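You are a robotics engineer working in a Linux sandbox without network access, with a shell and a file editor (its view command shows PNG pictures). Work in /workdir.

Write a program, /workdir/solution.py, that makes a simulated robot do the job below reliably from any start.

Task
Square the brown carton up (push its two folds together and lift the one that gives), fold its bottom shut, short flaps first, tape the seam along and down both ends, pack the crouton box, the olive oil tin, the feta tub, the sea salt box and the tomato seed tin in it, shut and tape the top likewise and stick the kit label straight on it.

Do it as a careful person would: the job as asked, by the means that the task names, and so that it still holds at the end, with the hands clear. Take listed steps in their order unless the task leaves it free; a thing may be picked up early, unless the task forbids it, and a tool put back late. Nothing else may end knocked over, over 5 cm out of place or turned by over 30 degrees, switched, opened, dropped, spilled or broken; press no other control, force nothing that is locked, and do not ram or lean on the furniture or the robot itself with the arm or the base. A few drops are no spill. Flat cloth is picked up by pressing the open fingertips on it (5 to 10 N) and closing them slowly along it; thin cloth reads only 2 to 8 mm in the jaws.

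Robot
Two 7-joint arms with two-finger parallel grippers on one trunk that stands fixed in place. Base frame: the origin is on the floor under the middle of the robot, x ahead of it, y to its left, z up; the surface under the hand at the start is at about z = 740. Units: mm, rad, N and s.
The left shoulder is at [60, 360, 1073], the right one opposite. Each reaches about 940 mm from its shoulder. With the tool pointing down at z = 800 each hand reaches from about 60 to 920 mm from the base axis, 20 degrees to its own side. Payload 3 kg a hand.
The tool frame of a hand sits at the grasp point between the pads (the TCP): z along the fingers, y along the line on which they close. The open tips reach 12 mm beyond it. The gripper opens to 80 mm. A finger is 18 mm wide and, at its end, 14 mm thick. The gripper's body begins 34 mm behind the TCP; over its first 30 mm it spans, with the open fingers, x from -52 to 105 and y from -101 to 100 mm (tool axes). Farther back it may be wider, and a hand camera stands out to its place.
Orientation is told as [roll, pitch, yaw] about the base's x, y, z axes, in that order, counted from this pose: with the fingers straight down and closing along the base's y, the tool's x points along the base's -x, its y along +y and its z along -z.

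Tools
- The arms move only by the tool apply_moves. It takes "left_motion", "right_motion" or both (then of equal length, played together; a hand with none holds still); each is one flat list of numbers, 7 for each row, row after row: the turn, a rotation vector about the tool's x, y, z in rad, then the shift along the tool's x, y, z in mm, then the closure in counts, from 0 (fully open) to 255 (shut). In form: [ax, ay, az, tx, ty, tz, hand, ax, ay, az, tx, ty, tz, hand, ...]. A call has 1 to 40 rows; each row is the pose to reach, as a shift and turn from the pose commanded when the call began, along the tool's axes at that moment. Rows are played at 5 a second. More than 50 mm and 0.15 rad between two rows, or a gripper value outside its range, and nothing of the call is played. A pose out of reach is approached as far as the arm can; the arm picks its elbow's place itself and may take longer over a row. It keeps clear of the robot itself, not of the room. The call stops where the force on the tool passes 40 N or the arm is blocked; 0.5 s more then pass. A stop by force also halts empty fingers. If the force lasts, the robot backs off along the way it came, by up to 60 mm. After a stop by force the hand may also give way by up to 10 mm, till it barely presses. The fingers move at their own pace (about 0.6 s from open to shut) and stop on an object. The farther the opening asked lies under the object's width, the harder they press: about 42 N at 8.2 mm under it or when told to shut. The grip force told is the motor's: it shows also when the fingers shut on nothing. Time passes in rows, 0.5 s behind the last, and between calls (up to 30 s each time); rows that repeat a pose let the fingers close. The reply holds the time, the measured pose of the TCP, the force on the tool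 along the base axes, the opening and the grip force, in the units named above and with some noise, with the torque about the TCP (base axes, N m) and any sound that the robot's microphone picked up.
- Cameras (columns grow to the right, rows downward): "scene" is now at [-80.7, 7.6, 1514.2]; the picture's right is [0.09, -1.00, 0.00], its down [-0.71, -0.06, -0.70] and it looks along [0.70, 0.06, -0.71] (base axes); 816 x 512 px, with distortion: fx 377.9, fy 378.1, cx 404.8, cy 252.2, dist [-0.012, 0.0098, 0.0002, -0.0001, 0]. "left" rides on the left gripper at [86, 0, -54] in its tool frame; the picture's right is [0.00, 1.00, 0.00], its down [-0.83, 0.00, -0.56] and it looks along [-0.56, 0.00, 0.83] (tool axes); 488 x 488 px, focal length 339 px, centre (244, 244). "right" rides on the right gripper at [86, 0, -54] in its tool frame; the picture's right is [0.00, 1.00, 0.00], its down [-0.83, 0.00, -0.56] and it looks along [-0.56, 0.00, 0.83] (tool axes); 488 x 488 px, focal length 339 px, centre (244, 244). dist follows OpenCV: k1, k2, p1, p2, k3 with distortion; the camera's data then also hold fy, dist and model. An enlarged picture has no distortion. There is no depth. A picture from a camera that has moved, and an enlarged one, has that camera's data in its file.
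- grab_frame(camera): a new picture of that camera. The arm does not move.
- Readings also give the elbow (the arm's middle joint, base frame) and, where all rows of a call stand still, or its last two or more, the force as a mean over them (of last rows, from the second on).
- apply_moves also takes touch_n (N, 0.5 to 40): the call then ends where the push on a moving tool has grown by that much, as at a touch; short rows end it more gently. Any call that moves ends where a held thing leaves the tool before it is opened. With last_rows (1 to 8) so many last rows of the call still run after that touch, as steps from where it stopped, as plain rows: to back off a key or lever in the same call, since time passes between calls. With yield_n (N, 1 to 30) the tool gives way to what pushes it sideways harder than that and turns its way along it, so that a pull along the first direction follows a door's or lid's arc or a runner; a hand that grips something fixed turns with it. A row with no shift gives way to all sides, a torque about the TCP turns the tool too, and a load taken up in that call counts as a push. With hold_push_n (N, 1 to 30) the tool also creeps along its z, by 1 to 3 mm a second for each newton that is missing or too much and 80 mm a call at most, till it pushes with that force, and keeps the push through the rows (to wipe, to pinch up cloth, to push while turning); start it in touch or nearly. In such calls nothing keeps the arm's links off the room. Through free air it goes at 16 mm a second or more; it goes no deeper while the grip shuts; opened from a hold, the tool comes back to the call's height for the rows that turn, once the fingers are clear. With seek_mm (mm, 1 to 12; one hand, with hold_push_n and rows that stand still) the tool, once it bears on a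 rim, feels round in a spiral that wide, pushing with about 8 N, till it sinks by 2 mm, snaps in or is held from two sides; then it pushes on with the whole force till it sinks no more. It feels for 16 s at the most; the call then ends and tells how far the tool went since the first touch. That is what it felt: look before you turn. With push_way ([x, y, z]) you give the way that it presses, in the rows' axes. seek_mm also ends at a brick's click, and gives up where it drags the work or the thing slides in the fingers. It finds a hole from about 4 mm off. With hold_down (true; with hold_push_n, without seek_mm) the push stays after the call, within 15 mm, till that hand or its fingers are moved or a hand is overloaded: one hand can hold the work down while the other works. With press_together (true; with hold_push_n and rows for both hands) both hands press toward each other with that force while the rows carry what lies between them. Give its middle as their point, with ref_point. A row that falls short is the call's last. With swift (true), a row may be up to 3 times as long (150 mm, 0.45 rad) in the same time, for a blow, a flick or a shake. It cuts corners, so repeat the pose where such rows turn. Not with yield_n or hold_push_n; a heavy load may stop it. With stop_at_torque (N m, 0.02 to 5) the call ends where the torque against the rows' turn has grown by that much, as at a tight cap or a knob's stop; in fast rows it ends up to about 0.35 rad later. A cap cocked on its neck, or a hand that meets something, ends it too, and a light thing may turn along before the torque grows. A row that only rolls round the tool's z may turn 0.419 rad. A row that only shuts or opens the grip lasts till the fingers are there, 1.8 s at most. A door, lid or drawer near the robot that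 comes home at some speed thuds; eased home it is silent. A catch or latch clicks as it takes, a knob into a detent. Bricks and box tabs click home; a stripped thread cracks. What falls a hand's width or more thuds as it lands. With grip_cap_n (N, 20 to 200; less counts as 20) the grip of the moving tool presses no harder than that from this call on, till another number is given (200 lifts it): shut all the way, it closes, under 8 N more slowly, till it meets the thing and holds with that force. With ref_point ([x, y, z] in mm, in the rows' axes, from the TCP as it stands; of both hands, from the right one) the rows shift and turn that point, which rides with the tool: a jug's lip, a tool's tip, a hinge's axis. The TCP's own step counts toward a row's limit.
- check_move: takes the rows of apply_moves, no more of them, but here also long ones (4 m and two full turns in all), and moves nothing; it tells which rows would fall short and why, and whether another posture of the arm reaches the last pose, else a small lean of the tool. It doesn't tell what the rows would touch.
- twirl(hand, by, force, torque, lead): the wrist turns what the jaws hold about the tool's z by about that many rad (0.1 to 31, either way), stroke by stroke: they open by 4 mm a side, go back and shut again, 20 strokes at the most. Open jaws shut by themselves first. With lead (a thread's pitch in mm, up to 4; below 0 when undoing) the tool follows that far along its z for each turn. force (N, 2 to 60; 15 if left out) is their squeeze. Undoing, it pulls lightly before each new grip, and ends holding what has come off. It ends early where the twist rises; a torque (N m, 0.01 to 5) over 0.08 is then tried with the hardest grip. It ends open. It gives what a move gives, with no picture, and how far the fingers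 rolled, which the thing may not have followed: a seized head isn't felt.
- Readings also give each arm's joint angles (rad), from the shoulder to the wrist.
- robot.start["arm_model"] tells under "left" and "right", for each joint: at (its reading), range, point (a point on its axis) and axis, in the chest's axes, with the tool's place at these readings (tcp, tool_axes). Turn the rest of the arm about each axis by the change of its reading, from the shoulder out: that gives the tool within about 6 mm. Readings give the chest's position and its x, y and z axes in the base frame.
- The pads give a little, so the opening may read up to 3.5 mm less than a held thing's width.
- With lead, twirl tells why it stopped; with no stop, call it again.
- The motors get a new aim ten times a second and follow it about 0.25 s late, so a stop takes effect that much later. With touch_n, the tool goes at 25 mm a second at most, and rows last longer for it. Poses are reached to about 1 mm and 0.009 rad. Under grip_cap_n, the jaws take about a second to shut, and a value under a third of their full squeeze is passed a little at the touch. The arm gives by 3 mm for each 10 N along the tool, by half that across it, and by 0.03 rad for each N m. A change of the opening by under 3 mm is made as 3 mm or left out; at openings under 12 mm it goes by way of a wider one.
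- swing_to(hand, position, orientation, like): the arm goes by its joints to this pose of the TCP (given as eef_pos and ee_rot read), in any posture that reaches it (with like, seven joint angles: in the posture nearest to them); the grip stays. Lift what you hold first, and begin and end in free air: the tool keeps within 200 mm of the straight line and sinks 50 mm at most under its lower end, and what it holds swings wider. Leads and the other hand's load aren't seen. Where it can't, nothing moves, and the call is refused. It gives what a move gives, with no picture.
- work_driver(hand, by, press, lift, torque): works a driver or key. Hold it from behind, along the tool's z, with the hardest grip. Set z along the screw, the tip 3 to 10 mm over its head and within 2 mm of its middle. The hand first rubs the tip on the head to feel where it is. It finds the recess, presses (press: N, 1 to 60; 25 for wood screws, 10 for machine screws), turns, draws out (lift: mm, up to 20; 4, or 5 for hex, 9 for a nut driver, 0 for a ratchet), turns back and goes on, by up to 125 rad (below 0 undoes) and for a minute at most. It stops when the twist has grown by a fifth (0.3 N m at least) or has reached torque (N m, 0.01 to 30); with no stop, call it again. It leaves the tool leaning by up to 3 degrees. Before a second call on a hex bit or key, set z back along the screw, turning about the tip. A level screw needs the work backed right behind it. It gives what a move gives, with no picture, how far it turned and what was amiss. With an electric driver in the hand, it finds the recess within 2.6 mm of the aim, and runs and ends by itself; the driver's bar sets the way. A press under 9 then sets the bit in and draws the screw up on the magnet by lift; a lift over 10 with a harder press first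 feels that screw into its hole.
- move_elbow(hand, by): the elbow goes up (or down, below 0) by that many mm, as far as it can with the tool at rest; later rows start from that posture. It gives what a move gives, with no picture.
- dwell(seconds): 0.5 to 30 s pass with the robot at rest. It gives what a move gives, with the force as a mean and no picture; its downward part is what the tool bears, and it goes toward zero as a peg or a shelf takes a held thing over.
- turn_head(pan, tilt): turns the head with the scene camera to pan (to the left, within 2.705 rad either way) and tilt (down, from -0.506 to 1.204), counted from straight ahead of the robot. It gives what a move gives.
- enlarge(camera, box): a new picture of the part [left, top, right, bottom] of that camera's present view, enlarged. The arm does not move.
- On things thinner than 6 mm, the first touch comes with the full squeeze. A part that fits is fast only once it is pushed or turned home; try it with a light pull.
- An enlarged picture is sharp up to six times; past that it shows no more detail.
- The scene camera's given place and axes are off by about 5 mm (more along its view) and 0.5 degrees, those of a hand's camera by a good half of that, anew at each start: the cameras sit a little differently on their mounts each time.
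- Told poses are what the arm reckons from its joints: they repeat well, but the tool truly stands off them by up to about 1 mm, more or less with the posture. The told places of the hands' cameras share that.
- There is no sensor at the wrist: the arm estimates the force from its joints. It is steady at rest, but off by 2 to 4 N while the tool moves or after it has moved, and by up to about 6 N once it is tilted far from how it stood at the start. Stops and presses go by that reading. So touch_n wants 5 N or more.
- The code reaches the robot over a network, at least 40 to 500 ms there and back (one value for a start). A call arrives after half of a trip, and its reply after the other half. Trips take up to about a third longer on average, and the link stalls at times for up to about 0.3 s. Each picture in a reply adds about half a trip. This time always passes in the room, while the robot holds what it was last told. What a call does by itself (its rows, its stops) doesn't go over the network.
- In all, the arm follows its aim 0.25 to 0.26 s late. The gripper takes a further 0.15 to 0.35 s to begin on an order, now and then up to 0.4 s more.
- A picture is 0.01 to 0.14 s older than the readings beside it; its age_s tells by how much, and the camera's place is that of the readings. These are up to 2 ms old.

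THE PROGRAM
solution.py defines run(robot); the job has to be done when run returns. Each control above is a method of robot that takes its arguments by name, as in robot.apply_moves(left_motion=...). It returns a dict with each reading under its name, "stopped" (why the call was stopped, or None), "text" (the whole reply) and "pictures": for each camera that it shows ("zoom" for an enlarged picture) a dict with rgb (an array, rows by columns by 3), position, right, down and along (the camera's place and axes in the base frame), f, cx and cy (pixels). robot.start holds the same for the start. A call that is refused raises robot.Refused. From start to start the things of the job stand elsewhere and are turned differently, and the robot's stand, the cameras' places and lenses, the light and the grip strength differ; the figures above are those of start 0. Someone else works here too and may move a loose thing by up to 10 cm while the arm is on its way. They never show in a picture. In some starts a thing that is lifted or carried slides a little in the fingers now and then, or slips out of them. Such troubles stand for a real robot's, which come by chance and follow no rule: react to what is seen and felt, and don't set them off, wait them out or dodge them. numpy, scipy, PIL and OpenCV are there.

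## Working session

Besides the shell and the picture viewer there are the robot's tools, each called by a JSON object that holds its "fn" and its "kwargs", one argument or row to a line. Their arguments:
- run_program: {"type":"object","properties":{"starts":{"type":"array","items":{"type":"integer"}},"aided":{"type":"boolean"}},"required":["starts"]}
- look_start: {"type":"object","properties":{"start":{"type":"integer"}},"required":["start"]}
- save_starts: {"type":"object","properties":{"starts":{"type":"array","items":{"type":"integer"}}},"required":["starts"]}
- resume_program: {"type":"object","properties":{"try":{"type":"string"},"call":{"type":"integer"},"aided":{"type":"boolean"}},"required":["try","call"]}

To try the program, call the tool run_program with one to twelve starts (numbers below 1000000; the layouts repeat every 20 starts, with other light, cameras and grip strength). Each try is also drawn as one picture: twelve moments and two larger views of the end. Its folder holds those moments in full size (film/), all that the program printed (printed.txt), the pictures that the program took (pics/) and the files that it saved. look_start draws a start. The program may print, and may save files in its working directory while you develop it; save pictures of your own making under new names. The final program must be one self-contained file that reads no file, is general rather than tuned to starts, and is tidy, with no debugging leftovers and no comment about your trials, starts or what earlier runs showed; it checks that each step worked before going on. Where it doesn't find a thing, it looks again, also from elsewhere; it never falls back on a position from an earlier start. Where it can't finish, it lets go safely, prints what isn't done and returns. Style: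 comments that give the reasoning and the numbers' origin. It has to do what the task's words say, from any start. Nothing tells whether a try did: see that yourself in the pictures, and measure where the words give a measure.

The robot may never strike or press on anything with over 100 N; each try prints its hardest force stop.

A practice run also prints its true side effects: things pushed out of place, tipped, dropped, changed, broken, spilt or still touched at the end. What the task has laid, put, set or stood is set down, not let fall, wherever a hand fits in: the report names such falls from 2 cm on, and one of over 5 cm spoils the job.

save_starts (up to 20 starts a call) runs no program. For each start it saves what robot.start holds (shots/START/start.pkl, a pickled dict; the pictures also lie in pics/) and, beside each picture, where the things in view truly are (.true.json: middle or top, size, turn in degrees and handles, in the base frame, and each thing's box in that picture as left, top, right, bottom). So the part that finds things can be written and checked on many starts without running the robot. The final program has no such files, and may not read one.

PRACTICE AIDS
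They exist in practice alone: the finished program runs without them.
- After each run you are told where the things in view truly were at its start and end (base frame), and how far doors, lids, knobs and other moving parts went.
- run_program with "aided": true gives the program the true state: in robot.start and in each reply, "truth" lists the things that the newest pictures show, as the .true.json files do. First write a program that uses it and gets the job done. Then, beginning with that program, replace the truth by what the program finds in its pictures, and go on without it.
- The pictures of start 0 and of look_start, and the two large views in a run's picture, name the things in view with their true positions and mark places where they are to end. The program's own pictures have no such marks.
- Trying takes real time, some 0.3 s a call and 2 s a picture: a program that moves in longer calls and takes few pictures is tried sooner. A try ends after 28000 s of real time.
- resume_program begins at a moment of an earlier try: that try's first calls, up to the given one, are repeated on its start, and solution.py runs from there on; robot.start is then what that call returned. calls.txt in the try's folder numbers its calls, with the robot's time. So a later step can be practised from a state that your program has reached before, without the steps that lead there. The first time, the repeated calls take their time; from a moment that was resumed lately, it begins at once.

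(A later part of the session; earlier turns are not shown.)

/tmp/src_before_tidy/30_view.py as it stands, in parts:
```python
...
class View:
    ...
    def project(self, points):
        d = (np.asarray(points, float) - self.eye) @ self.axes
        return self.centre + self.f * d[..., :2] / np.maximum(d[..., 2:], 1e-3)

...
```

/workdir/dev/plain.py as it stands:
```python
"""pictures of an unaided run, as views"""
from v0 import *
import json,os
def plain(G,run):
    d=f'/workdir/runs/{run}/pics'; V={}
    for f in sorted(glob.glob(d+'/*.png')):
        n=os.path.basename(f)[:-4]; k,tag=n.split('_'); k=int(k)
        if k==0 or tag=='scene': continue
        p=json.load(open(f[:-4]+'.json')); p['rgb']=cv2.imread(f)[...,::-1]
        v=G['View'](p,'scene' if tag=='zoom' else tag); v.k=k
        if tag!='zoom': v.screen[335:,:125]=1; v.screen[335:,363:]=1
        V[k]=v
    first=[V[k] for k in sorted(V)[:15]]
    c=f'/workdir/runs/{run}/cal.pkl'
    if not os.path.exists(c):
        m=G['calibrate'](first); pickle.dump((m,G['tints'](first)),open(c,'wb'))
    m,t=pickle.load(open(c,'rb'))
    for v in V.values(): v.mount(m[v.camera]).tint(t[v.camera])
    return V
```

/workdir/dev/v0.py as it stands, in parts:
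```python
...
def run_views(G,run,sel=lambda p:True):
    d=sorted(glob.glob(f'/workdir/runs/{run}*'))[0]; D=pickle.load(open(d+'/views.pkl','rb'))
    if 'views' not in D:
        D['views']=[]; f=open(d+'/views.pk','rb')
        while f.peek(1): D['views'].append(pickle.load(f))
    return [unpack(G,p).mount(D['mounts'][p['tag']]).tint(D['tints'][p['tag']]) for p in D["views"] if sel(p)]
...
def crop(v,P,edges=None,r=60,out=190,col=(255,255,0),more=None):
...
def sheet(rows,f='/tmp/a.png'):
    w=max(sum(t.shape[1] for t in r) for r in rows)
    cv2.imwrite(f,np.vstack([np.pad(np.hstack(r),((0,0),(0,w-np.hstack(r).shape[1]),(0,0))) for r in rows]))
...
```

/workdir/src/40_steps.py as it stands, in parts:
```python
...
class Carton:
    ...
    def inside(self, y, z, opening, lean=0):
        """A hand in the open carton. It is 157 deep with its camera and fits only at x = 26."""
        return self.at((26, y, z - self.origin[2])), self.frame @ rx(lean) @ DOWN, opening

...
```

```bash
cd /workdir && cat src/50_job.py && cat src/38_eyes.py && cat dev/fallen_test.py && cat x/drop2.py && cat dev/gl.sh
```

```text
# ---------------------------------------------------------------------------------------------
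# Keeping track of the table

def above(x, y, z, yaw=0, pitch=0, hand='left'):
    """A step with open jaws pointing down, told for the left hand and mirrored for the right."""
    return np.array([x, y * SIDE[hand], z], float), rz(yaw * SIDE[hand]) @ ry(pitch) @ DOWN, 80


STAND_BY = (380, 540, 1100)  # here a hand is out of the head's sight of the table
# Turning the hands between the pictures tells where the cameras sit on them.
FIRST_LOOKS = (STAND_BY, (430, 330, 1080), (450, 240, 1080, -60), (600, 260, 1080, -130), (520, 300, 1060, -50, 30),
               (560, 190, 1100, 0, -8))
FURTHER_LOOKS = ((420, 320, 1140, 0, 10), (450, 520, 1020, 0, 15), (620, 420, 1100, -50, 15), (420, 400, 1000, 50),
                 (680, 330, 1050, -20, 20), (340, 200, 1020, 0, 15))


CLEAR_LEVEL = TABLE + 290  # over the flaps of the carton, whichever way up it stands
ANYWHERE = standing((600, 0), 0, (760, 1500, 190))  # the room that a lost thing may take up
CARTON_SEEN = 0.42  # a right fit shows over half of the edges, a wrong one a third at most


class Job:
    """The robot, and where the things were last seen."""

    def __init__(self, robot):
        self.arms = Arms(robot)
        self.eyes = Eyes(self.arms)
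        self.room, self.seen, self.views = Room({}, 0), {}, []
        self.carton = self.clutter = self.tube_place = self.work_place = None
        self.gun_home, self.gun_taken = None, False
        self.missed = []  # each hand and step of a grip on the gun that the arm did not get to
        self.zones = []  # points that the hands and the carton are going to need
        self.aloft = False  # whether the carton is in the air between the hands
        self.held, self.grip = {}, {}  # for each hand: the name of what it holds, and how it holds it
        self.packed = {}  # the goods in the carton, as blocks in its axes

    def put(self, name, place):
        self.seen[name], self.room.things[name] = place, THINGS[name][1](place)

    def remove(self, name):
        self.room.things.pop(name, None)

    def hold(self, hand, name, grip, balls):
        self.remove(name)
        self.held[hand], self.grip[hand], self.arms.load[hand] = name, grip, np.array(balls, float)
        self.arms.width[hand] = self.arms.opening(hand)

    def let_go(self, hand, opening):
        self.held.pop(hand, None)
        self.arms.width.pop(hand, None)
        self.arms.load[hand] = NO_LOAD
        self.arms.jaws(**{hand: opening})

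    def withdraw(self, why):
        """After a stop, take the hands out of the work. What they still hold, they keep."""
        arms = self.arms
        if self.aloft:
            self.aloft = False
            arms.move(touch=8, **{h: [shifted(arms.aim[h], -160 * Z)] for h in HANDS})
        arms.take(arms.robot.dwell(seconds=1.5))  # jaws that have lost a thing shut, and the thing comes to rest
        for hand in HANDS:
            if self.held.get(hand) == 'kit label':
                if f'({hand} hand): the held thing left' in why:
                    self.let_go(hand, 14)
            elif arms.aim[hand][2] == 0 and arms.opening(hand) < arms.width.get(hand, 90) - 8:
                self.let_go(hand, min(80, arms.opening(hand) + 14))
        for hand in HANDS[::-1]:  # the left hand may be holding the carton against the right one
            centres, radii = arms.balls(hand)
            low = CLEAR_LEVEL - (centres[:, 2] - radii)[len(ARM_RADII):].min()
            if low > 0:
                arms.ease(6, **{hand: [shifted(back(arms.aim[hand], 30), 20 * Z)]})
                arms.ease(25, **{hand: [shifted(arms.aim[hand], max(0, low - 20) * Z)]})

    def attempt(self, step, *more):
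        """Do a step; where a move of it is stopped, withdraw and do it again."""
        why = None
        for _ in range(5):
            try:
                if why:
                    self.withdraw(why)
                return step(self, *more)
            except (Stopped, self.arms.robot.Refused) as stop:
                why = str(stop)
                note('AGAIN', step.__name__, why[:90], [f'{f.name}:{f.lineno}' for f in _tb.extract_tb(stop.__traceback__)[1:]])  # DEV
        raise Unfinished(why)

    def round_about(self, *without):
        """The room with the carton in it, and without these things."""
        room = self.room.without(*without)
        room.things['carton'] = [self.carton.block()] if self.carton else []
        return room

    def blocks(self, *without):
        return self.round_about(*without).blocks()

    def go(self, *more, aside=False, **paths):
        """Take the hands, one after the other, to the first steps of their paths. more: further blocks to go round."""
        blocks = self.room.blocks() + list(more) + (self.carton.outline()[1] if self.carton else [])
        for hand, path in paths.items():
            self.arms.travel(hand, path, blocks, len(paths) == 1, aside)

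    def stand_by(self, *hands, aside=False):
        self.go(aside=aside, **{h: [above(*STAND_BY, hand=h)] for h in hands})

    def seek(self, name, views, reach=None):
        """Find a thing within reach of where it was, or anywhere."""
        find, _, size = THINGS[name]
        area = WHOLE_TABLE if reach is None else near(THINGS[name][1](self.seen[name])[0].centre, size + reach)
        place = find(views, area, self.blocks(name))
        if place is not None:
            self.put(name, place)
        return place is not None

    def search(self, names, views=(), hands=HANDS):
        """Look from more and more places till the things are found."""
        views = list(views)
        for look in (None,) + FURTHER_LOOKS:
            if look:
                self.go(ANYWHERE, **{h: [above(*look, hand=h)] for h in hands})
                views += [self.eyes.hand(h) for h in hands]
            names = [name for name in names if not self.seek(name, views)]
            if not names:
                return
        raise Unfinished('cannot find the ' + ' or the '.join(names))

    def find_again(self, name, views=()):
        hands = [h for h in HANDS if h not in self.held]
        self.remove(name)
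        self.arms.lift(CLEAR_LEVEL, *hands)
        self.go(ANYWHERE, aside=True, **{h: [above(*STAND_BY, hand=h)] for h in hands})
        self.search([name], [*views, *self.overview(170), *map(self.eyes.hand, hands)], hands)

    def look(self, name, hands):
        """Look at a thing again from where the hands are; tells by how much it has moved."""
        old = THINGS[name][1](self.seen[name])
        views = [self.eyes.hand(h) for h in hands]
        if not self.seek(name, views, 15):
            views.append(self.eyes.scene(near(old[0].centre, THINGS[name][2] + 120)))
            if not self.seek(name, views, 120):
                self.find_again(name)
                return np.inf
        return max(cdist(a.corners(), b.corners()).min(1).max() for a, b in zip(old, self.room.things[name]))

    def overview(self, nearest=300):
        return [self.eyes.scene((nearest, 1000, y - 200, y + 200), TABLE + 120) for y in (430, 0, -430)]

    def look_round(self):
        """Someone may have moved something; tells whether it is so."""
        self.stand_by(*HANDS, aside=True)
        views, before = self.overview() + [self.eyes.hand(h) for h in HANDS], dict(self.room.things)
        for name in THINGS.keys() & before.keys():
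            old = self.seen[name]
            if self.seek(name, views, 15) or self.seek(name, views, 120):
                if cdist(before[name][0].corners(), self.room.things[name][0].corners()).min(1).max() < 9:
                    self.put(name, old)  # that came from closer pictures
        return any(norm(before[name][0].centre - self.room.things[name][0].centre) > 0 for name in before)

    def see_carton(self, hands, spread=(5, 3, 1, 4)):
        """Measure the carton from where the hands are; tells by how much its corners have moved."""
        old, blocks = self.carton, self.room.blocks()
        self.views = [self.eyes.hand(h) for h in hands] + [self.eyes.scene(near(old.xy, 190), old.origin[2] + FLAP)]
        # Once the flaps are creased, tape may hold them down or not.
        guesses = [old] + [old.with_flaps(CREASED if old.taped else SHUT, not old.taped)] * int(old.flaps.min() > 30)
        c, quality = max((find_carton(self.views, g, blocks, spread) for g in guesses), key=lambda f: f[1])
        if quality < CARTON_SEEN:
            note('carton not there q%.2f' % quality)  # DEV
            self.views[-1] = self.eyes.scene(near(old.xy, 290), old.origin[2] + FLAP)
            c, quality = max((search_carton(self.views, g, blocks, spread) for g in guesses), key=lambda f: f[1])
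        note('carton', _f(c.xy), _f([c.yaw, c.skew], 1), _f(c.flaps), c.taped, 'q%.2f' % quality, true_carton())  # DEV
        if quality < CARTON_SEEN:
            raise Unfinished('cannot find the carton')
        self.carton = c
        return norm(c.xy - old.xy) + 2.6 * abs(c.yaw - old.yaw)

    def look_at_carton(self, guess, spread=(7, 4, 1, 4)):
        """Measure the carton well, with the hands over its ends."""
        self.carton = guess
        for _ in range(3):
            self.go(**{h: [self.carton.view_from(SIDE[h])] for h in HANDS})
            if self.see_carton(HANDS, spread) < 50:
                break
        return self.carton

    def come_to_carton(self, paths):
        """Take the hands to the first steps of paths(carton), and see that it has stayed where it was."""
        for _ in range(4):
            c = self.carton
            self.go(**paths(c))
            if self.see_carton(list(paths(c))) < 7:
                self.carton = c
                return c
            if not self.held:
                self.look_at_carton(self.carton)
        raise Unfinished('the carton does not stay in its place')


def survey(job):
    """Look at the table from all sides, calibrate the cameras and find everything."""
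    arms, eyes = job.arms, job.eyes
    arms.move(FAST, **{h: [(np.r_[arms.aim[h][0][:2] - (30, 0), STAND_BY[2]], arms.aim[h][1], 80),
                           above(*STAND_BY, hand=h)] for h in HANDS})
    eyes.aim_head()
    views = job.overview()
    for look in FIRST_LOOKS:
        arms.move(FAST, **{h: [above(*look, hand=h)] for h in HANDS})
        views += [eyes.hand(h) for h in HANDS]
    eyes.mounts, eyes.tints = calibrate(views), tints(views)
    for v in views:
        v.tint(eyes.tints[v.camera])
    job.search(THINGS, views)
    job.gun_home = job.seen['tape gun']
    job.room.front = find_front(views, job.blocks())
    leaflet = find_leaflet(views, job.room.front)
    if leaflet:  # only an obstacle, which need not be there
        job.room.things['leaflet'] = [leaflet]
    job.clutter = find_clutter(views, job.blocks(), job.room.front)


class Eyes:
    """Takes pictures, with the mounts' errors and the colour casts taken off and the robot masked."""

    BALL = unit(np.array([p for p in itertools.product((-1, 0, 1), repeat=3) if any(p)])) * 1.15

    def __init__(self, arms):
        self.arms, self.mounts, self.tints, self.wide = arms, {}, {}, None

    def robot_parts(self):
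        for hand in HANDS:
            p, r = self.arms.pose(hand)
            for centre, radius in zip(arm_balls(self.arms.joints(hand), hand), ARM_RADII):
                yield centre + radius * self.BALL
            yield MIRROR[hand] @ SHOULDER + (85, 110, 130) * self.BALL
            for points in ([b.at(Box.CORNERS * (b.half + 2)) for b in HAND_BOXES]
                           + [finger(self.arms.opening(hand), s) * (1.3, 1, 1) for s in (1, -1)]):
                yield p + points @ r.T

    def view(self, picture, camera):
        v = View(picture, camera).mount(self.mounts.get(camera, np.zeros(6))).tint(self.tints.get(camera, 0))
        for points in self.robot_parts():
            ahead = points[(points - v.eye) @ v.axes[:, 2] > 40]
            if len(ahead) > 2:
                cv2.fillConvexPoly(v.screen, cv2.convexHull(v.project(ahead).astype(np.int32)), 1)
        v.screen = cv2.dilate(v.screen, np.ones((9, 9)))
        return v

    def hand(self, hand):
        return self.view(self.arms.robot.grab_frame(camera=hand)['pictures'][hand], hand)

    def aim_head(self):
        """Turn the head to the table once; the scene camera's error is known for this place alone."""
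        self.arms.take(self.arms.robot.turn_head(pan=0, tilt=0.85))
        self.wide = View(self.arms.robot.grab_frame(camera='scene')['pictures']['scene'], 'scene')

    def scene(self, area, top=TABLE + 80):
        """An enlarged picture of an area of the table (x from, to, y from, to) up to a height."""
        uv = self.wide.project(np.array(list(itertools.product(area[:2], area[2:], (TABLE, top)))))
        low = np.clip(uv.min(0), 0, self.wide.size - 60)
        box = np.r_[low, np.clip(uv.max(0), low + 60, self.wide.size)].round().astype(int)
        return self.view(self.arms.robot.enlarge(camera='scene', box=box.tolist())['pictures']['zoom'], 'scene')
from plain import *
from ck import job_of
MAIN=__name__=='__main__'; G=src(); globals().update(G)
def err(g,t): return '%3.0f/%3.0f(%d,%d)'%(norm(g[0]+g[1]@(-141.5,49.5,0)-t['centre']),norm(g[0]+g[1]@(-234,32.7,0)-t['handles'][0]) if 'handles' in t else -1,*Rotation.from_matrix(g[1]).as_euler('xyz',degrees=True)[:2])
def test(run,V,others,T=None):
    T=T or V[-1].info['truth']['green tape gun']; DEBUG[:]=[0]; t=time.time()
    g=find_fallen_gun(V,WHOLE_TABLE,others); F=sorted(DEBUG[-1],key=lambda f:-f[1]); DEBUG.clear()
    print(run,len(V),'%.0fs'%(time.time()-t),' '.join('%.2f:%s L%.2f'%(q,err(g,T),gun_likeness(V,g[0][None],g[1][None],others)[0]) for g,q in F[:4]),flush=True)
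    return F[0][0]
if MAIN:
    V=plain(G,'104_start111'); T=dict(centre=(481,-418,773))
    for ks in ([219,220,221,222,223],[234,235,236,237,238,244,245],[234,235,236,237,238,244,245,250,251,259,260]): g=test('111',[V[k] for k in ks],(),T)
    g,q=fit_gun(g,[V[227],V[228]],()); print('  refit %.2f'%q,err(g,T))
    V=plain(G,'104_start112'); T=dict(centre=(880,-316,785))
    for ks in (range(228,233),range(245,250)): g=test('112',[V[k] for k in ks],(),T); print(g[0]+g[1]@(-141.5,49.5,0))
    g,q=fit_gun(g,[V[237],V[238]],()); print('  refit %.2f'%q,err(g,T))
    for run,c,d,st in (('090_start53',349,999,'tape_bottom'),('090_start53',184,189,'tape_bottom'),('089_start53',181,999,'tape_bottom'),('084_start53',193,999,'tape_bottom'),('077_start15',189,999,'tape_bottom')):
        V=run_views(G,run,lambda p:c<p["call"]<=d); job,_=job_of(G,run,st); o=job.blocks('tape gun')
        for n in sorted({5,9,len(V)}):
            if n<=len(V): g=test(run,V[:n],o)
        if d==189:
            W=run_views(G,run,lambda p:p['call']==193); g,q=fit_gun(g,W,o); print('  refit %.2f'%q,err(g,W[0].info['truth']['green tape gun']))
    run='092_start53'; job,_=job_of(G,run,'tape_bottom'); o=job.blocks('tape gun')
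    for a,b in ((222,226),(238,242),(254,258),(254,270),(254,299)):
        g=test(run,run_views(G,run,lambda p:a<p["call"]<=b),o)
        for c in (230,246):
            W=run_views(G,run,lambda p:p['call'] in (c,c+1)); 
            for w in (W[:1],W): g2,q=fit_gun(g,w,o); print('   refit %.2f'%q,err(g2,W[0].info['truth']['green tape gun']),end='')
        print()
_take0, _tape0, _LEFT = Arms.take, tape, [None]
def _take(self, reply):
    _take0(self, reply)
    if _LEFT[0] is not None and _J.held.get('right') == 'tape gun' and not reply['stopped']:
        _LEFT[0] -= 1
        if _LEFT[0] <= 0:
            _LEFT[0] = None; note('#### drop')
            _take0(self, self.robot.apply_moves(right_motion=[0, 0, 0, 0, 0, 0, 110] * 7 + [0, 0, 0, 0, 0, 0, 255] * 6))
Arms.take = _take
def _trip(job):
    if 'right' not in job.held: take_gun(job)
    c = job.carton
    job.stand_by('left'); job.go(right=[placed(job.grip['right'], *c.gun(*way)) for way in [(-175, 80, 5)] + TAPE_WAY])
    job.arms.move(25, right=[placed(job.grip['right'], *c.gun(*w)) for w in ((-175, 80, 5), (-170, -45, 5))])
    job.arms.move(25, right=[placed(job.grip['right'], *c.gun(*w)) for w in ((-175, 80, 5),)])
def _home(job):
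    job.stand_by('right'); job.eyes.scene(near(job.gun_home[0], 250)); t = _P.truth['green tape gun']; o, F = job.gun_home
    note('#### home', _f(np.array(t['centre']) - o - F @ (-141.5, 49.5, 0)), t['yaw'], t['tilt'])
def tape(job):
    rng = np.random.default_rng(int(abs(job.carton.xy[0] * 1000 + job.seen['tape gun'][0][0] * 777)) + SEED)
    for k in range(TRIPS):
        _LEFT[0] = rng.integers(4, 15)
        def both(job):
            if _LEFT[0] is not None: _trip(job)
            put_gun_back(job)
        job.attempt(both); _LEFT[0] = None; _home(job)
        job.look_at_carton(job.carton)
    if IN_TAPING: _LEFT[0] = rng.integers(12, 60)
    _tape0(job); _LEFT[0] = None
#!/bin/bash
# notes of the gun's recovery in a run
sed -n '/##### tape_bottom/,$p' runs/$1/log.txt | grep "^# \|STOP\|thud" | sed -E 's/<attempt//g; s/l:[-0-9 ]+F[-0-9 ]+o[0-9]+//; s/np.float64//g' | cut -c1-${2:-190}
```

```bash
cd /workdir && cat src/30_view.py src/32_fit.py dev/v0.py dev/ck.py src/90_run.py
```

```text
# ---------------------------------------------------------------------------------------------
# Pictures and cameras

class View:
    """A picture with its camera. The mount's error, once known, is taken off the told place."""

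    def __init__(self, picture, camera):
        self.camera = camera
        self.rgb = np.ascontiguousarray(picture['rgb'])
        self.f = picture['f']
        self.centre = np.array([picture['cx'], picture['cy']])
        self.told = (np.array(picture['position'], float),
                     Rotation.from_matrix(np.c_[picture['right'], picture['down'], picture['along']]).as_matrix())
        self.eye, self.axes = self.told
        self.size = np.array(self.rgb.shape[1::-1])
        self.smooth = cv2.GaussianBlur(self.rgb.astype(np.uint16) * 256, (0, 0), 0.7)
        self.screen = np.zeros(self.rgb.shape[:2], np.uint8)  # 1 where the robot is in the way
        self.cast = 0

    def tint(self, cast):
        self.cast = cast
        return self

    def light(self, uv):
        """The logarithm of red, green and blue: an edge then has the same step in sun and in shade."""
        return np.log(sample(self.smooth, uv) / np.float32(256) + 25)

    def hsv(self, points):
        """Hue, saturation and value at points in the room."""
        rgb = sample(self.smooth, self.project(points)) / np.float32(255 * 256)
        h, s, v = np.moveaxis(cv2.cvtColor(rgb.reshape(1, -1, 3), cv2.COLOR_RGB2HSV).reshape(rgb.shape), -1, 0)
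        return h - self.cast, s, v

    def mount(self, error):
        """error: shift (mm) and rotation vector (rad) in the camera's own axes."""
        eye, a = self.told
        self.eye, self.axes = eye + a @ error[:3], a @ rotmat(error[3:])
        return self

    def project(self, points):
        d = (np.asarray(points, float) - self.eye) @ self.axes
        return self.centre + self.f * d[..., :2] / np.maximum(d[..., 2:], 1e-3)

    def rays(self, uv):
        d = (np.asarray(uv, float) - self.centre) / self.f
        return unit(np.concatenate([d, np.ones_like(d[..., :1])], -1) @ self.axes.T)

    def inside(self, uv, rim=2):
        return ((uv >= rim) & (uv <= self.size - rim)).all(-1)

    def shows(self, points, boxes=()):
        """Whether points are in the picture, and hidden neither by the robot nor by the boxes."""
        uv = self.project(points)
        seen = self.inside(uv, 3) & (sample(self.screen, uv) < 0.5)
        for box in boxes:
            seen &= ~box.hides(points, self.eye)
        return seen


def sample(image, uv):
    """Bilinear values of an image at points of any shape; the border is repeated."""
    flat = (np.asarray(uv) - PIXEL).reshape(-1, 2).astype(np.float32)
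    count = len(flat)
    flat = np.concatenate([flat, np.zeros((-count % 1024, 2), np.float32)]).reshape(-1, 1024, 2)
    out = cv2.remap(image, flat, None, cv2.INTER_LINEAR, borderMode=cv2.BORDER_REPLICATE)
    return out.reshape((-1,) + image.shape[2:])[:count].reshape(np.shape(uv)[:-1] + image.shape[2:])


PIXEL = 0.5  # picture coordinates count from the corner of the first pixel, arrays from its middle


def plane_grid(x0, x1, y0, y1, step, z):
    gx, gy = np.meshgrid(np.arange(x0, x1, step), np.arange(y0, y1, step), indexing='ij')
    return np.stack([gx, gy, np.full(gx.shape, float(z))], -1)


def shared_marks(views):
    """Marks that pictures have in common: each mark's picture and place in it, and pairs of marks."""
    step, level = 1.25, TABLE + 30
    sift = cv2.SIFT_create(2000, contrastThreshold=0.015)
    places, codes = [], []
    for v in views:
        # Seen from straight above, a mark looks the same from every camera.
        ray = v.rays(v.size / 2)
        x, y, _ = v.eye + ray * (level - v.eye[2]) / ray[2]
        grid = plane_grid(max(200, x - 350), x + 350, y - 420, y + 420, step, level)
        top = sample(cv2.cvtColor(v.rgb, cv2.COLOR_RGB2GRAY), v.project(grid))
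        keys, code = sift.detectAndCompute(top, cv2.erode(v.shows(grid).astype(np.uint8), np.ones((9, 9))))
        places.append(grid[0, 0] + step * np.array([(k.pt[1], k.pt[0], 0) for k in keys]).reshape(-1, 3))
        codes.append(code)
    first = np.cumsum([0] + [len(p) for p in places])
    pairs = []
    for i, j in itertools.combinations(range(len(views)), 2):
        if norm(views[i].eye - views[j].eye) < 30 or min(len(places[i]), len(places[j])) < 2:
            continue
        gap = (codes[i] ** 2).sum(1)[:, None] + (codes[j] ** 2).sum(1) - 2 * codes[i] @ codes[j].T
        gap[cdist(places[i], places[j]) > 90] = 400 ** 2  # more than the parallax of any of the things
        best, (least, second) = gap.argmin(1), np.partition(gap, 1, 1)[:, :2].T
        sure = (least < 0.55 * second) & (least < 250 ** 2) & (gap.argmin(0)[best] == np.arange(len(best)))
        pairs += [(first[i] + k, first[j] + best[k]) for k in np.flatnonzero(sure)]
    return (np.repeat(np.arange(len(views)), np.diff(first)),
            np.concatenate([v.project(p) for v, p in zip(views, places)]), np.array(pairs).reshape(-1, 2))


def calibrate(views):
    """How each camera sits on its mount; the views are corrected by it.

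    The rays to one mark must meet. The hands move by known amounts between the pictures, which
    fixes the scale and the place of the whole.
    """
    picture, uv, pairs = shared_marks(views)
    cameras = sorted({v.camera for v in views})
    # The sizes of the errors, as the robot's description gives them.
    spread = np.array([[5, 5, 8, .009, .009, .009] if c == 'scene' else [3, 3, 3, .005, .005, .005] for c in cameras])

    def rays(x, marks):
        eye, ray = np.zeros((2,) + marks.shape + (3,))
        for n, v in enumerate(views):
            v.mount((x.reshape(-1, 6) * spread)[cameras.index(v.camera)])
            mine = picture[marks] == n
            eye[mine], ray[mine] = v.eye, v.rays(uv[marks[mine]])
        return eye, ray

    def pair_miss(x):
        eye, ray = rays(x, pairs)
        return ((eye[:, 1] - eye[:, 0]) * unit(np.cross(ray[:, 0], ray[:, 1]))).sum(1)[:, None]

    def solve(miss, x, softs):
        for soft in softs:  # wrong matches are weighed down step by step
            weight = 1 / (1 + (norm(miss(x)) / soft) ** 2)
            weight *= np.sqrt(min(1, 600 / (weight ** 2).sum())) / soft  # many marks share one error of the arm
            x = least_squares(lambda x: np.r_[(miss(x) * weight[:, None]).ravel(), x], x, max_nfev=3).x
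        return x

    x = solve(pair_miss, np.zeros(spread.size), (6, 3))
    # A mark in three or more pictures also fixes depth, which a pair leaves free.
    good = pairs[norm(pair_miss(x)) < 3]
    _, track = connected_components(coo_matrix((np.ones(len(good)), good.T), (len(uv),) * 2), directed=False)
    length = np.bincount(track)
    pictures = np.bincount(np.unique(np.c_[track, picture], axis=0)[:, 0])
    marks = np.flatnonzero(((length >= 3) & (length == pictures))[track])
    track = np.unique(track[marks], return_inverse=True)[1]

    def track_miss(x):
        eye, ray = rays(x, marks)
        across = np.eye(3) - ray[:, :, None] * ray[:, None]
        a, b = np.zeros((track.max() + 1, 3, 3)), np.zeros((track.max() + 1, 3, 1))
        np.add.at(a, track, across)
        np.add.at(b, track, across @ eye[..., None])
        return (across @ (np.linalg.solve(a, b)[track] - eye[..., None]))[..., 0]

    x = solve(track_miss, x, (4, 2, 1, 0.7, 0.7))
    rays(x, marks)
    return dict(zip(cameras, x.reshape(-1, 6) * spread))


WOOD = 25  # the table's hue; each camera's colour cast is taken off so that it shows this


def tints(views):
    """By how much each camera shifts the hue of the wood, which covers most of the table."""
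    grid, hues = plane_grid(440, 760, -700, 700, 8.0, TABLE), {}
    for v in views:
        h, s, _ = v.hsv(grid)
        hues.setdefault(v.camera, []).extend(h[v.shows(grid) & (h > 10) & (h < 48) & (s > 0.2)])
    return {camera: np.percentile(h, 30) - WOOD if h else 0 for camera, h in hues.items()}


def colour(view, points, hue, width, pale=0.2):
    """0 to 1: how well the picture has this hue at the points. Glare only takes saturation away."""
    h, s, _ = view.hsv(points)
    return np.clip(2 - 2 * np.abs(wrap(h - hue)) / width, 0, 1) * np.clip(s / pale - 0.5, 0, 1)


def whiteness(view, points, dark=0.45):
    _, s, v = view.hsv(points)
    return np.clip(2.5 - s / 0.1, 0, 1) * np.clip((v - dark) / 0.2, 0, 1)


def mean_of_views(views, points, measure, boxes=()):
    """Mean of measure(view, points) over the pictures that show each point; 0 where none does."""
    total, count = np.zeros((2,) + points.shape[:-1], np.float32)
    for v in views:
        seen = v.shows(points, boxes)
        if seen.any():
            total[seen] += measure(v, points[seen])
            count += seen
    return total / np.maximum(count, 1)


def fit(model, guess, spread, views, others=(), pitch=7.0, rounds=(1, 0.3, 0.1)):
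    """Lay a model's edges on the edges in the pictures.

    model(numbers) gives edges (pairs of ends) and the blocks that can hide them. The numbers are
    sought within about twice the spread. Returns them and the share of the seen edges that lie on
    an edge of a picture.
    """
    x, spread = np.array(guess, float), np.array(spread, float)
    rng = np.random.default_rng(0)
    ends = model(x)[0]
    counts = np.maximum(1, norm(ends[:, 1] - ends[:, 0]) // pitch).astype(int)
    which = np.repeat(np.arange(len(ends)), counts)
    part = np.concatenate([(np.arange(n) + 0.5) / n for n in counts])[:, None]
    half, quality = 40, 0.0  # a profile across an edge has 2 * half + 1 samples

    def points(numbers):
        e, blocks = model(numbers)
        return e[which, 0] * (1 - part) + e[which, 1] * part, unit(e[which, 1] - e[which, 0]), blocks

    for scale in rounds:
        p, along, blocks = points(x)
        moved = [points(x + 0.01 * d)[0] for d in np.diag(spread * scale)]
        slopes, peaks, steps = [], [], []
        for v in views:
            seen = v.shows(p, list(blocks) + list(others))
            uv = v.project(p[seen])
            tangent = v.project(p[seen] + along[seen]) - uv
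            # An edge seen end on tells nothing.
            long = norm(tangent) > 0.3 * v.f / norm(p[seen] - v.eye)
            if long.sum() < 4:
                continue
            seen[seen], uv, tangent = long, uv[long], unit(tangent[long])
            across = tangent[:, ::-1] * [1, -1]
            slope = np.stack([((v.project(m[seen]) - uv) * across).sum(1) for m in moved], 1) / 0.01
            step = max(0.25, 2.5 * np.percentile(norm(slope), 90) / half)
            line = uv[:, None] + across[:, None] * (np.arange(-half, half + 1) * step)[:, None]
            shift = across[:, None] * max(0.8, step * 0.6)
            jump = sum(v.light(line + shift + t * tangent[:, None]) - v.light(line - shift + t * tangent[:, None])
                       for t in (-2, 0, 2)) / 3
            strength = norm(jump)
            crest = strength >= ndimage.maximum_filter1d(strength, 3, axis=1)
            peaks.append(crest * strength ** 2 / (strength ** 2 + 0.12 ** 2))
            slopes.append(slope / step)
            steps.append(np.full(len(slope), step))
        if not slopes:
            return x, 0.0
        slopes, peaks, steps = np.concatenate(slopes), np.concatenate(peaks), np.concatenate(steps)
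        rows, reach = np.arange(len(slopes)), np.arange(-12, 13)
        width = 4.0 if scale == rounds[-1] else 2.5
        pull = np.exp(ndimage.grey_dilation(np.log(peaks + 1e-4), structure=-0.5 * (reach[None] / width) ** 2))
        pull[:, [0, -1]] = pull.mean()

        def score(d):
            at = np.clip(d @ slopes.T + half, 0, 2 * half - 1e-6)
            i = at.astype(int)
            return (pull[rows, i] * (i + 1 - at) + pull[rows, i + 1] * (at - i)).mean(1)

        # Draw trials, then draw again round the best of them, ever closer.
        trials = np.r_[np.zeros((1, len(x))), rng.normal(0, 1, (500 if scale == 1 else 150, len(x)))]
        for size in (0.4, 0.25, 0.15, 0.08, 0.04, 0.02):
            best = trials[np.argsort(-score(trials))[:6]]
            trials = np.r_[best, np.repeat(best, 20, 0) + rng.normal(0, size, (120, len(x)))]
        scores = score(trials)
        x, quality = x + trials[scores.argmax()] * spread * scale, scores.max()
    return x, quality
import sys,time,pickle,glob,numpy as np,cv2
sys.path.insert(0,'/workdir/dev')
from sv import load
def src(*names):
    G={'__name__':'sol'}
    for n in names or ['']:
        for f in sorted(glob.glob(f'/workdir/src/{n}*.py')): exec(compile(open(f).read(),f,'exec'),G)
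    return G
TR=pickle.load(open('/workdir/sv/truths.pkl','rb'))
def unpack(G,p):
    p=dict(p); p['rgb']=cv2.imdecode(p['rgb'],1)[...,::-1]; v=G['View'](p,p['tag']); v.screen=cv2.imdecode(p["screen"],0); v.info=p; return v
def views(G,s,cal=True):
    P=load(s)['pics'][1:]; E=pickle.load(open('/workdir/sv/cal.pkl','rb'))[s]
    V=[G['View'](p,p['tag'] if p['tag'] in ('left','right') else 'scene') for p in P]
    for v in V:
        v.mount(E[v.camera])
        if v.camera!='scene': v.screen[335:,:125]=1; v.screen[335:,363:]=1
    t=G['tints'](V); G['TINT']=t
    return [v.tint(t[v.camera]) for v in V]
def flat_truth(T):
    t=T['brown carton']; a=np.radians(t['yaw']); return np.array(t['centre'][:2])+85*np.array([np.cos(a),np.sin(a)]),t['yaw']+90
def run_views(G,run,sel=lambda p:True):
    d=sorted(glob.glob(f'/workdir/runs/{run}*'))[0]; D=pickle.load(open(d+'/views.pkl','rb'))
    if 'views' not in D:
        D['views']=[]; f=open(d+'/views.pk','rb')
        while f.peek(1): D['views'].append(pickle.load(f))
    return [unpack(G,p).mount(D['mounts'][p['tag']]).tint(D['tints'][p['tag']]) for p in D["views"] if sel(p)]
def carton_of(G,v):
    k=v.info['carton']; return G['Carton'](k['xy'],k['yaw'],k['bottom_up'],k['skew'],k['flaps'],k.get('taped',False))
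def show(G,v,c=None,h=300,E=None,P=()):
    im=masked(v)
    if E is None: E,P=(c or carton_of(G,v)).outline()
    for e in E:
        p=np.linspace(e[0],e[1],12); p=p[v.shows(p,P)]
        for u in v.project(p): cv2.circle(im,(int(u[0]*8-4),int(u[1]*8-4)),10,(255,255,0),-1,cv2.LINE_AA,3)
    return fitw(im,h)
def crop(v,P,edges=None,r=60,out=190,col=(255,255,0),more=None):
    uv=v.project(P); k=r*v.f/np.linalg.norm(P-v.eye); z=out/(2*k)
    M=np.array([[z,0,out/2-z*(uv[0]-.5)-.5],[0,z,out/2-z*(uv[1]-.5)-.5]]); im=cv2.warpAffine(masked(v),M,(out,out),flags=cv2.INTER_CUBIC)
    for E,c in ((edges,col),(more,(255,0,255))):
        if E is not None:
            for e in E:
                p=e[0]+(e[1]-e[0])*np.linspace(0,1,max(2,int(np.linalg.norm(e[1]-e[0])*out/r/16)))[:,None]
                for u in (v.project(p)-uv)*z+out/2-.5: cv2.circle(im,(int(round(u[0]*8)),int(round(u[1]*8))),6,c,-1,cv2.LINE_AA,3)
    return im
def masked(v):
    im=v.rgb[...,::-1].copy(); m=v.screen.astype(np.uint8); im[cv2.dilate(m,np.ones((3,3)))>m]=(0,0,255); return im
def sheet(rows,f='/tmp/a.png'):
    w=max(sum(t.shape[1] for t in r) for r in rows)
    cv2.imwrite(f,np.vstack([np.pad(np.hstack(r),((0,0),(0,w-np.hstack(r).shape[1]),(0,0))) for r in rows]))
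def fitw(im,h): return cv2.resize(im,(im.shape[1]*h//im.shape[0],h),interpolation=cv2.INTER_AREA)
import sys,types,pickle,io,glob
from v0 import *
def job_of(G,run,stage):
    m=types.ModuleType('sol'); m.__dict__.update(G); sys.modules['sol']=m
    st=pickle.load(open(f'/workdir/runs/{run}/ck_{stage}.pkl','rb'))
    class U(pickle.Unpickler):
        def persistent_load(s,k): return None
    G.update(note=print,_f=lambda v,d=0:' '.join(f'%.{d}f'%x for x in v))
    return U(io.BytesIO(st['job'])).load(),st['truth']


# ---------------------------------------------------------------------------------------------
# The whole job

STAGES = (
    (survey, 'finding the things'),
    (square_up, 'opening the carton'),
    (stand_square, 'squaring it up'),
    (shut, 'folding the bottom'),
    (tape, 'taping the bottom'),
    (turn_upright, 'turning it upright'),
    (stand_square, 'standing it where it is packed'),
    (pack, 'packing'),
    (shut, 'folding the top'),
    (tape, 'taping the top'),
    (stick_label, 'sticking on the label'),
)


def give_up(job):
    """Set down what the hands hold, and take them out of the work."""
    job.withdraw('')
    for hand, name in list(job.held.items()):
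        if name == 'tape gun':
            put_gun_back(job)
        elif name in GOODS:
            set_aside(job, name)
        else:
            job.let_go(hand, 40)
    job.stand_by(*HANDS)


def run(robot):
    job = Job(robot)
    for i, (stage, _) in enumerate(STAGES):
        try:
            job.attempt(stage)
        except Exception as why:  # whatever has gone wrong, the hands must not be left in the work
            print(f'Not done ({why}):', ', '.join(words for _, words in STAGES[i:]))
            with contextlib.suppress(Unfinished):
                job.attempt(give_up)
            return
    print('The carton is packed, taped and labelled.')
```

```bash
cd /workdir && for s in 1 11; do echo "=== $s"; dev/gl.sh 107_start$s 170 | tail -32; done
```

```text
=== 1
# gun 465 -285 769 0 0 6 true [466.0, -285.0, 769.0] 5.0 0
# #### drop
# AGAIN both (right hand): the held thing left the tool ['both:3003', 'put_gun_back:2500', 'go:1875', 'travel:541', '<genexpr>:541', 'swing:517']
# gun 733 -318 765 -180 -4 -114 true [732.0, -317.0, 767.0] -114.0 176
# carry gun right 2 [(0, '377 -309 5', set()), (6, '377 -309 25', set())]
# refit gun q0.58
# gun 399 -210 765 178 -7 1 true [397.0, -210.0, 767.0] 0.0 175
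# carry gun right 2 [(0, '377 -309 5', set()), (0, '377 -309 5', set()), (24, '377 -309 85', set()), (0, '377 -309 5', set())]
# refit gun q0.61
# FAILED in tape_bottom call 309 Unfinished('cannot find the tape gun') ['attempt:1856', 'tape:3004', 'attempt:1856', 'both:3003', 'put_gun_back:2498', 'take_gun:2482', '
=== 11
# gun 449 -306 769 0 0 2 true [448.0, -306.0, 769.0] 2.0 0
# #### drop
172 _take<swing<travel<go<_trip<both<tape t313.4  r:748 -380 1045 F 2 0 -1 o0 heard: thud [tape at 795 -425 827 y180 t90]
# AGAIN both (right hand): the held thing left the tool ['both:3002', '_trip:2991', 'go:1875', 'travel:541', '<genexpr>:541', 'swing:517']
# FAILED in tape_bottom call 228 Unfinished('cannot find the tape gun') ['attempt:1856', 'tape:3004', 'attempt:1856', 'both:3003', 'put_gun_back:2498', 'take_gun:2482', '
```

```bash
cd /workdir && for s in 12 13; do echo "=== $s"; dev/gl.sh 107_start$s 170 | tail -22; done; cat dev/harness.py | head -120
```

```text
=== 12
# AGAIN both (right hand): the held thing left the tool ['both:3003', 'put_gun_back:2500', 'go:1875', 'travel:541', '<genexpr>:541', 'swing:517']
# gun 678 -390 769 0 0 17 true [678.0, -391.0, 769.0] 17.0 0
# #### home -1 -1 0 2.0 0
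# carton 590 -15 27.0 -0.5 50 46 88 88 False q0.56 TRUE C 512 -55 876 y-63 t90 bbf=46 btf=2 bw=90 fbf=51 lbf=87 lw=90 rbf=88 rw=90
# gun 649 -356 769 0 0 2 true [648.0, -357.0, 769.0] 2.0 0
# #### drop
# AGAIN both (right hand): the held thing left the tool ['both:3002', '_trip:2991', 'go:1875', 'travel:541', '<genexpr>:541', 'swing:517']
# gun 634 -273 769 0 0 -57 true [635.0, -272.0, 769.0] -57.0 0
# carry gun right 0 [(0, '561 -376 2', set())]
# gun 651 -355 769 0 0 2 true [649.0, -355.0, 769.0] 2.0 0
# #### home -0 -0 0 2.0 0
# carton 572 15 21.7 -2.7 50 46 93 85 False q0.46 TRUE C 490 -15 876 y-68 t90 bbf=46 btf=1 bw=90 fbf=50 lbf=87 lw=90 rbf=87 rw=90
# gun 649 -356 769 0 0 2 true [649.0, -356.0, 769.0] 2.0 0
# #### drop
460 _take<swing<travel<go<_trip<both<tape t783.3  r:676 -251 1068 F -1 -0 -0 o0 heard: thud [tape at 792 -338 767 y162 t176]
# AGAIN both (right hand): the held thing left the tool ['both:3002', '_trip:2991', 'go:1875', 'travel:541', '<genexpr>:541', 'swing:517']
# gun 788 -346 768 176 -3 161 true [791.0, -346.0, 768.0] 161.0 174
# carry gun right 2 [(12, '561 -376 42', set()), (15, '531 -376 42', set()), (12, '561 -376 42', set())]
# refit gun q0.52
490 swing<travel<go<carry_gun<take_gun<put_gun_back<both<tape t830.8  r:718 -377 908 F -4 -0 -1 o0 heard: thud STOP stopped (right hand): the held thing left the tool; th
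# AGAIN both (right hand): the held thing left the tool ['both:3003', 'put_gun_back:2498', 'take_gun:2490', 'carry_gun:2431', 'go:1875', 'travel:541', '<genexpr>:541', 's
# FAILED in tape_bottom call 547 Unfinished('cannot find the tape gun') ['attempt:1856', 'tape:3004', 'attempt:1856', 'both:3003', 'put_gun_back:2498', 'take_gun:2482', '
=== 13
# #### drop
234 _take<swing<travel<go<_trip<both<tape t423.8  r:646 -218 1183 F 2 -1 0 o0 heard: thud [brown at 456 -25 876 y-61 t90 d38]
# AGAIN both (right hand): the held thing left the tool ['both:3002', '_trip:2991', 'go:1875', 'travel:541', '<genexpr>:541', 'swing:517']
# gun 666 -454 767 175 -2 127 true [665.0, -454.0, 767.0] 126.0 176
# carry gun right 2 [(15, '411 -397 42', set()), (15, '411 -397 42', set()), (22, '381 -397 62', set()), (18, '411 -427 62', set())]
# refit gun q0.50
# gun 432 -394 791 -90 -21 71 true [431.0, -394.0, 789.0] 70.0 90
# carry gun right 3 [(0, '411 -427 2', set()), (0, '411 -427 2', set()), (0, '411 -427 2', set()), (0, '411 -427 2', set())]
# refit gun q0.59
293 move<carry_gun<take_gun<put_gun_back<both<tape t524.3  r:446 -430 853 F -0 1 -4 o34 STOP stopped in row 3 (right hand): the force on the tool changed by as much as wa
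# gun 464 -421 769 0 0 30 true [463.0, -421.0, 769.0] 29.0 0
# #### home -1 1 0 2.0 0
# carton not there q0.30
# carton 533 17 29.0 -0.0 49 46 88 89 False q0.56 TRUE C 456 -25 876 y-61 t90 bbf=46 btf=1 bw=90 fbf=51 lbf=87 lw=90 rbf=88 rtf=1 rw=90
# gun 499 -408 769 0 0 2 true [498.0, -407.0, 769.0] 2.0 0
348 move<nudge<grasp_gun<take_gun<_trip<both<tape t609.7  r:465 -428 884 F 3 1 -2 o0 STOP stopped in row 5 (right hand): the held thing left the tool; the commanded pose 
# AGAIN both (right hand): the held thing left the tool ['both:3002', '_trip:2989', 'take_gun:2486', 'grasp_gun:2361', 'nudge:481', 'move:448']
# gun 489 -437 769 0 0 15 true [488.0, -437.0, 769.0] 15.0 0
# #### drop
384 _take<swing<travel<go<put_gun_back<both<tape t671.3  r:602 -211 995 F 2 2 -1 o0 heard: thud [tape at 671 -196 767 y-87 t176]
# AGAIN both (right hand): the held thing left the tool ['both:3003', 'put_gun_back:2500', 'go:1875', 'travel:541', '<genexpr>:541', 'swing:517']
# FAILED in tape_bottom call 441 Unfinished('cannot find the tape gun') ['attempt:1856', 'tape:3004', 'attempt:1856', 'both:3003', 'put_gun_back:2498', 'take_gun:2482', '
# ======== dev harness ========
import pickle as _pk, zlib as _z, base64 as _b64, sys as _sys, types as _ty, io as _io, traceback as _tb, time as _tm
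class _Proxy:
    def __init__(s, robot, calls):
        s._r, s.calls, s.start, s.Refused, s.truth, s.refused = robot, calls, robot.start, robot.Refused, {}, 0
        s.note(robot.start); s.log = open('log.txt', 'w')
    def note(s, r):
        T = r.get('truth') or []
        if isinstance(T, dict): T = T.get('things', T)
        s.new = {t['name']: t for t in T}; s.truth.update(s.new)
    was = {}
    def changes(s, r):
        out = ''
        for n, t in s.new.items():
            if n not in (*GOODS, 'brown carton', 'green tape gun', 'kit label'): continue
            p, where, a = np.array(t['centre']), 'at', np.array([t['yaw'], t['tilt']], float)
            for h in HANDS:
                if h + '_eef_pos' in r and r[h + '_finger_force'] > 5 and n != 'brown carton' and len(_J.arms.load[h]) and norm(p - r[h + '_eef_pos']) < (70 if n in ('green tape gun', 'kit label') else 40):
                    R = Rotation.from_euler('xyz', r[h + '_ee_rot']).as_matrix() @ DOWN
                    p, where = (p - r[h + '_eef_pos']) @ R, 'IN' + h[0]
                    if n == 'green tape gun': p = np.r_[p, (np.array(t['handles'][0]) - r[h + '_eef_pos']) @ R]
            if where == 'at' and 'left_eef_pos' not in r and s.was.get(n, ('at',))[0] != 'at': continue
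            o = s.was.get(n)
            if o is None or o[0] != where or norm(o[1] - p) > (3.5 if where == 'at' else 2.8) or (where == 'at' and np.abs(wrap(a - o[2])).max() > 2.5):
                out += f" [{n.split()[-2]} {where} {_f(p)} y{a[0]:.0f} t{a[1]:.0f}" + (f" d{norm(o[1] - p):.0f}" if o and o[0] == where else '') + ']'; s.was[n] = where, p, a
        return out
    def __getattr__(s, name):
        f = getattr(s._r, name)
        def g(**kw):
            try: r = f(**kw)
            except s.Refused as e:
                s.refused += 1; s.calls += REFUSED_COUNTS; print('refused', name, str(e)[:100], file=s.log); raise
            s.calls += 1; s.note(r)
            fr = _sys._getframe(1); chain = []
            while fr and fr.f_code.co_name != 'run': chain.append(fr.f_code.co_name); fr = fr.f_back
            t = f"{s.calls} {'<'.join(c for c in chain if c[0] != '<')} "
            if 'left_eef_pos' in r and name != 'grab_frame':
                t += f"t{r['time']} " + ' '.join(f"{h[0]}:{_f(r[h+'_eef_pos'])} F {_f(r[h+'_ft_force'])} o{r[h+'_opening']:.0f}" for h in HANDS)
            t += ' '.join(' ' + l for l in r.get('text', '').split('\n') if l.startswith('heard') or 'fall short' in l) + (' STOP ' + r['stopped'][:110] if r.get('stopped') else '')
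            print(t + s.changes(r), file=s.log, flush=True)
            return r
        return g
REFUSED_COUNTS = 0
MID = 0
def prepare(job): pass
def _f(v, d=0): return ' '.join(f'%.{d}f' % x for x in v)
def true_carton():
    T = _P.truth; t = T.get('brown carton')
    if not t: return ''
    a = {''.join(w[0] for w in n.split()[2:]): round(v['now']) for n, v in T.items() if 'now' in v and abs(v['now']) > 0.5}
    return f"TRUE C {_f(t['centre'])} y{t['yaw']:.0f} t{t['tilt']} " + ' '.join(f'{k}={v}' for k, v in sorted(a.items()))
def true_gun():
    t = _P.truth['green tape gun']; o, G = gun_at(_J.arms.pose('right'), _J.grip['right'])
    note('gun off', _f((np.array(t['centre']) - o) @ G - (-141.5, 49.5, 0), 1), '| handle', _f((np.array(t['handles'][0]) - o) @ G - (-234, 32.7, 0), 1), 'green tape gun' in _P.new)
def snap(name): pass
def note(*a):
    if not QUIET or str(a[0]).startswith('FAILED'): print(*a)
    print('#', *a, file=_P.log, flush=True)
QUIET = True
def film(name, P, r=200):
    c = _J.eyes.wide; u = c.project(np.array(P, float)); k = r * c.f / norm(np.array(P) - c.eye)
    p = _P.enlarge(camera='scene', box=[int(v) for v in np.r_[np.clip(u - k * np.array([1.6, 1]), 0, c.size), np.clip(u + k * np.array([1.6, 1]), 0, c.size)]])
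    cv2.imwrite(f'f{_P.calls:04d}_{name}.png', p['pictures']['zoom']['rgb'][..., ::-1])
_mod = _ty.ModuleType('sol'); _sys.modules['sol'] = _mod
for _n, _c in list(globals().items()):
    if isinstance(_c, type) and _c.__module__ == __name__: _c.__module__ = 'sol'; setattr(_mod, _n, _c)
class _Pickler(_pk.Pickler):
    def persistent_id(s, o):
        if isinstance(o, _Proxy): return 'robot'
        if isinstance(o, dict) and 'pictures' in o: return 'reading'
        if isinstance(o, np.ndarray) and o.size > 100000: return 'none'
class _Unpickler(_pk.Unpickler):
    def persistent_load(s, k): return {'robot': _P, 'reading': _P.start, 'none': None}[k]
_VIEWS = open('views.pk', 'wb'); _view = Eyes.view; _STAGE = ['']
def _saving(self, picture, camera):
    v = _view(self, picture, camera)
    _pk.dump(dict(rgb=cv2.imencode('.png', v.rgb[..., ::-1])[1], f=v.f, cx=v.centre[0], cy=v.centre[1], position=v.told[0], right=v.told[1][:, 0], down=v.told[1][:, 1], along=v.told[1][:, 2], tag=camera,
                       screen=cv2.imencode('.png', v.screen.astype(np.uint8))[1], call=_P.calls, stage=_STAGE[0], truth=dict(_P.truth), new=list(_P.new), poses={h: (*self.arms.pose(h), self.arms.opening(h)) for h in HANDS},
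                       carton=_J.carton and dict(_J.carton.__dict__)), _VIEWS); _VIEWS.flush()
    return v
Eyes.view = _saving
def run(robot):
    global _P, _J
    _t0 = _tm.time()
    st = _pk.loads(_z.decompress(_b64.b64decode(STATE))) if STATE else None
    _P = _Proxy(robot, st['calls'] if st else 0)
    _J = job = _Unpickler(_io.BytesIO(st['job'])).load() if st else Job(_P)
    names = 'survey square_up stand_square shut_bottom tape_bottom turn_upright stand_again pack shut_top tape_top stick_label'.split()
    if st: _P.truth = {**st['truth'], **_P.truth}; job.__dict__ = {**Job(_P).__dict__, **job.__dict__}
    if MID:
        _P.calls = MID; job.arms = job.eyes.arms = Arms(_P)
        job.arms.aim = {h: (*job.arms.pose(h), round(job.arms.opening(h))) for h in HANDS}
        prepare(job)
    try:
        for i, (stage, _) in enumerate(STAGES):
            if st and i < names.index(st['stage']): continue
            _STAGE[0] = names[i]
            f = _io.BytesIO(); _Pickler(f).dump(job)
            _pk.dump(dict(calls=_P.calls, stage=names[i], job=f.getvalue(), truth=_P.truth), open(f'ck_{names[i]}.pkl', 'wb'))
            if names[i] == UNTIL: break
            print('#####', names[i], file=_P.log, flush=True)
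            job.attempt(globals()[stage.__name__])
        else: print('ALL DONE')
    except Exception as e:
        note('FAILED in', _STAGE[0], 'call', _P.calls, repr(e)[:300], [f'{f.name}:{f.lineno}' for f in _tb.extract_tb(e.__traceback__)[1:]])
        try: film('fail', [550, -30, 850], 330)
        except Exception: pass
    finally:
        _pk.dump(dict(mounts=job.eyes.mounts, tints=job.eyes.tints), open('views.pkl', 'wb'))
        print('calls', _P.calls, 'refused', _P.refused, 't', job.arms.reading['time'], 'wall %.0f' % (_tm.time() - _t0))
```

```bash
cd /workdir && cat > /tmp/t1.py <<'E'
from fallen_test import *
rows=[]
for s,n in ((1,17),(11,17),(12,17),(13,17)):
    run=f'107_start{s}'
    V=run_views(G,run,lambda p:p['stage']=='tape_bottom')[-n:]
    T=V[-1].info['truth']['green tape gun']; P=np.array(T['centre'],float)
    print(s,T['centre'],T['yaw'],T['tilt'],T.get('handles'),[(v.info['call'],v.camera) for v in V if v.inside(v.project(P))])
    W=[v for v in V if v.inside(v.project(P))][:7]
    rows.append([crop(v,P,None,200,230) for v in W])
sheet(rows)
E
./py /tmp/t1.py
```

```text
1 [385.0, -295.0, 786.0] -19.0 90 [[298.0, -265.0, 762.0]] [(264, 'scene'), (265, 'scene'), (267, 'right'), (273, 'right'), (285, 'right'), (309, 'right')]
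11 [795.0, -425.0, 827.0] 180.0 90 [[845.0, -425.0, 908.0]] [(183, 'scene'), (184, 'scene'), (186, 'right'), (192, 'right'), (204, 'right'), (212, 'right'), (220, 'right')]
12 [635.0, -360.0, 767.0] 87.0 176 [[613.0, -453.0, 761.0]] [(502, 'scene'), (503, 'scene'), (505, 'right'), (511, 'right'), (517, 'right'), (523, 'right'), (531, 'right'), (539, 'right'), (547, 'right')]
13 [711.0, -182.0, 767.0] -94.0 174 [[735.0, -90.0, 761.0]] [(396, 'scene'), (397, 'scene'), (399, 'right'), (405, 'right'), (417, 'right'), (433, 'right'), (441, 'right')]
```

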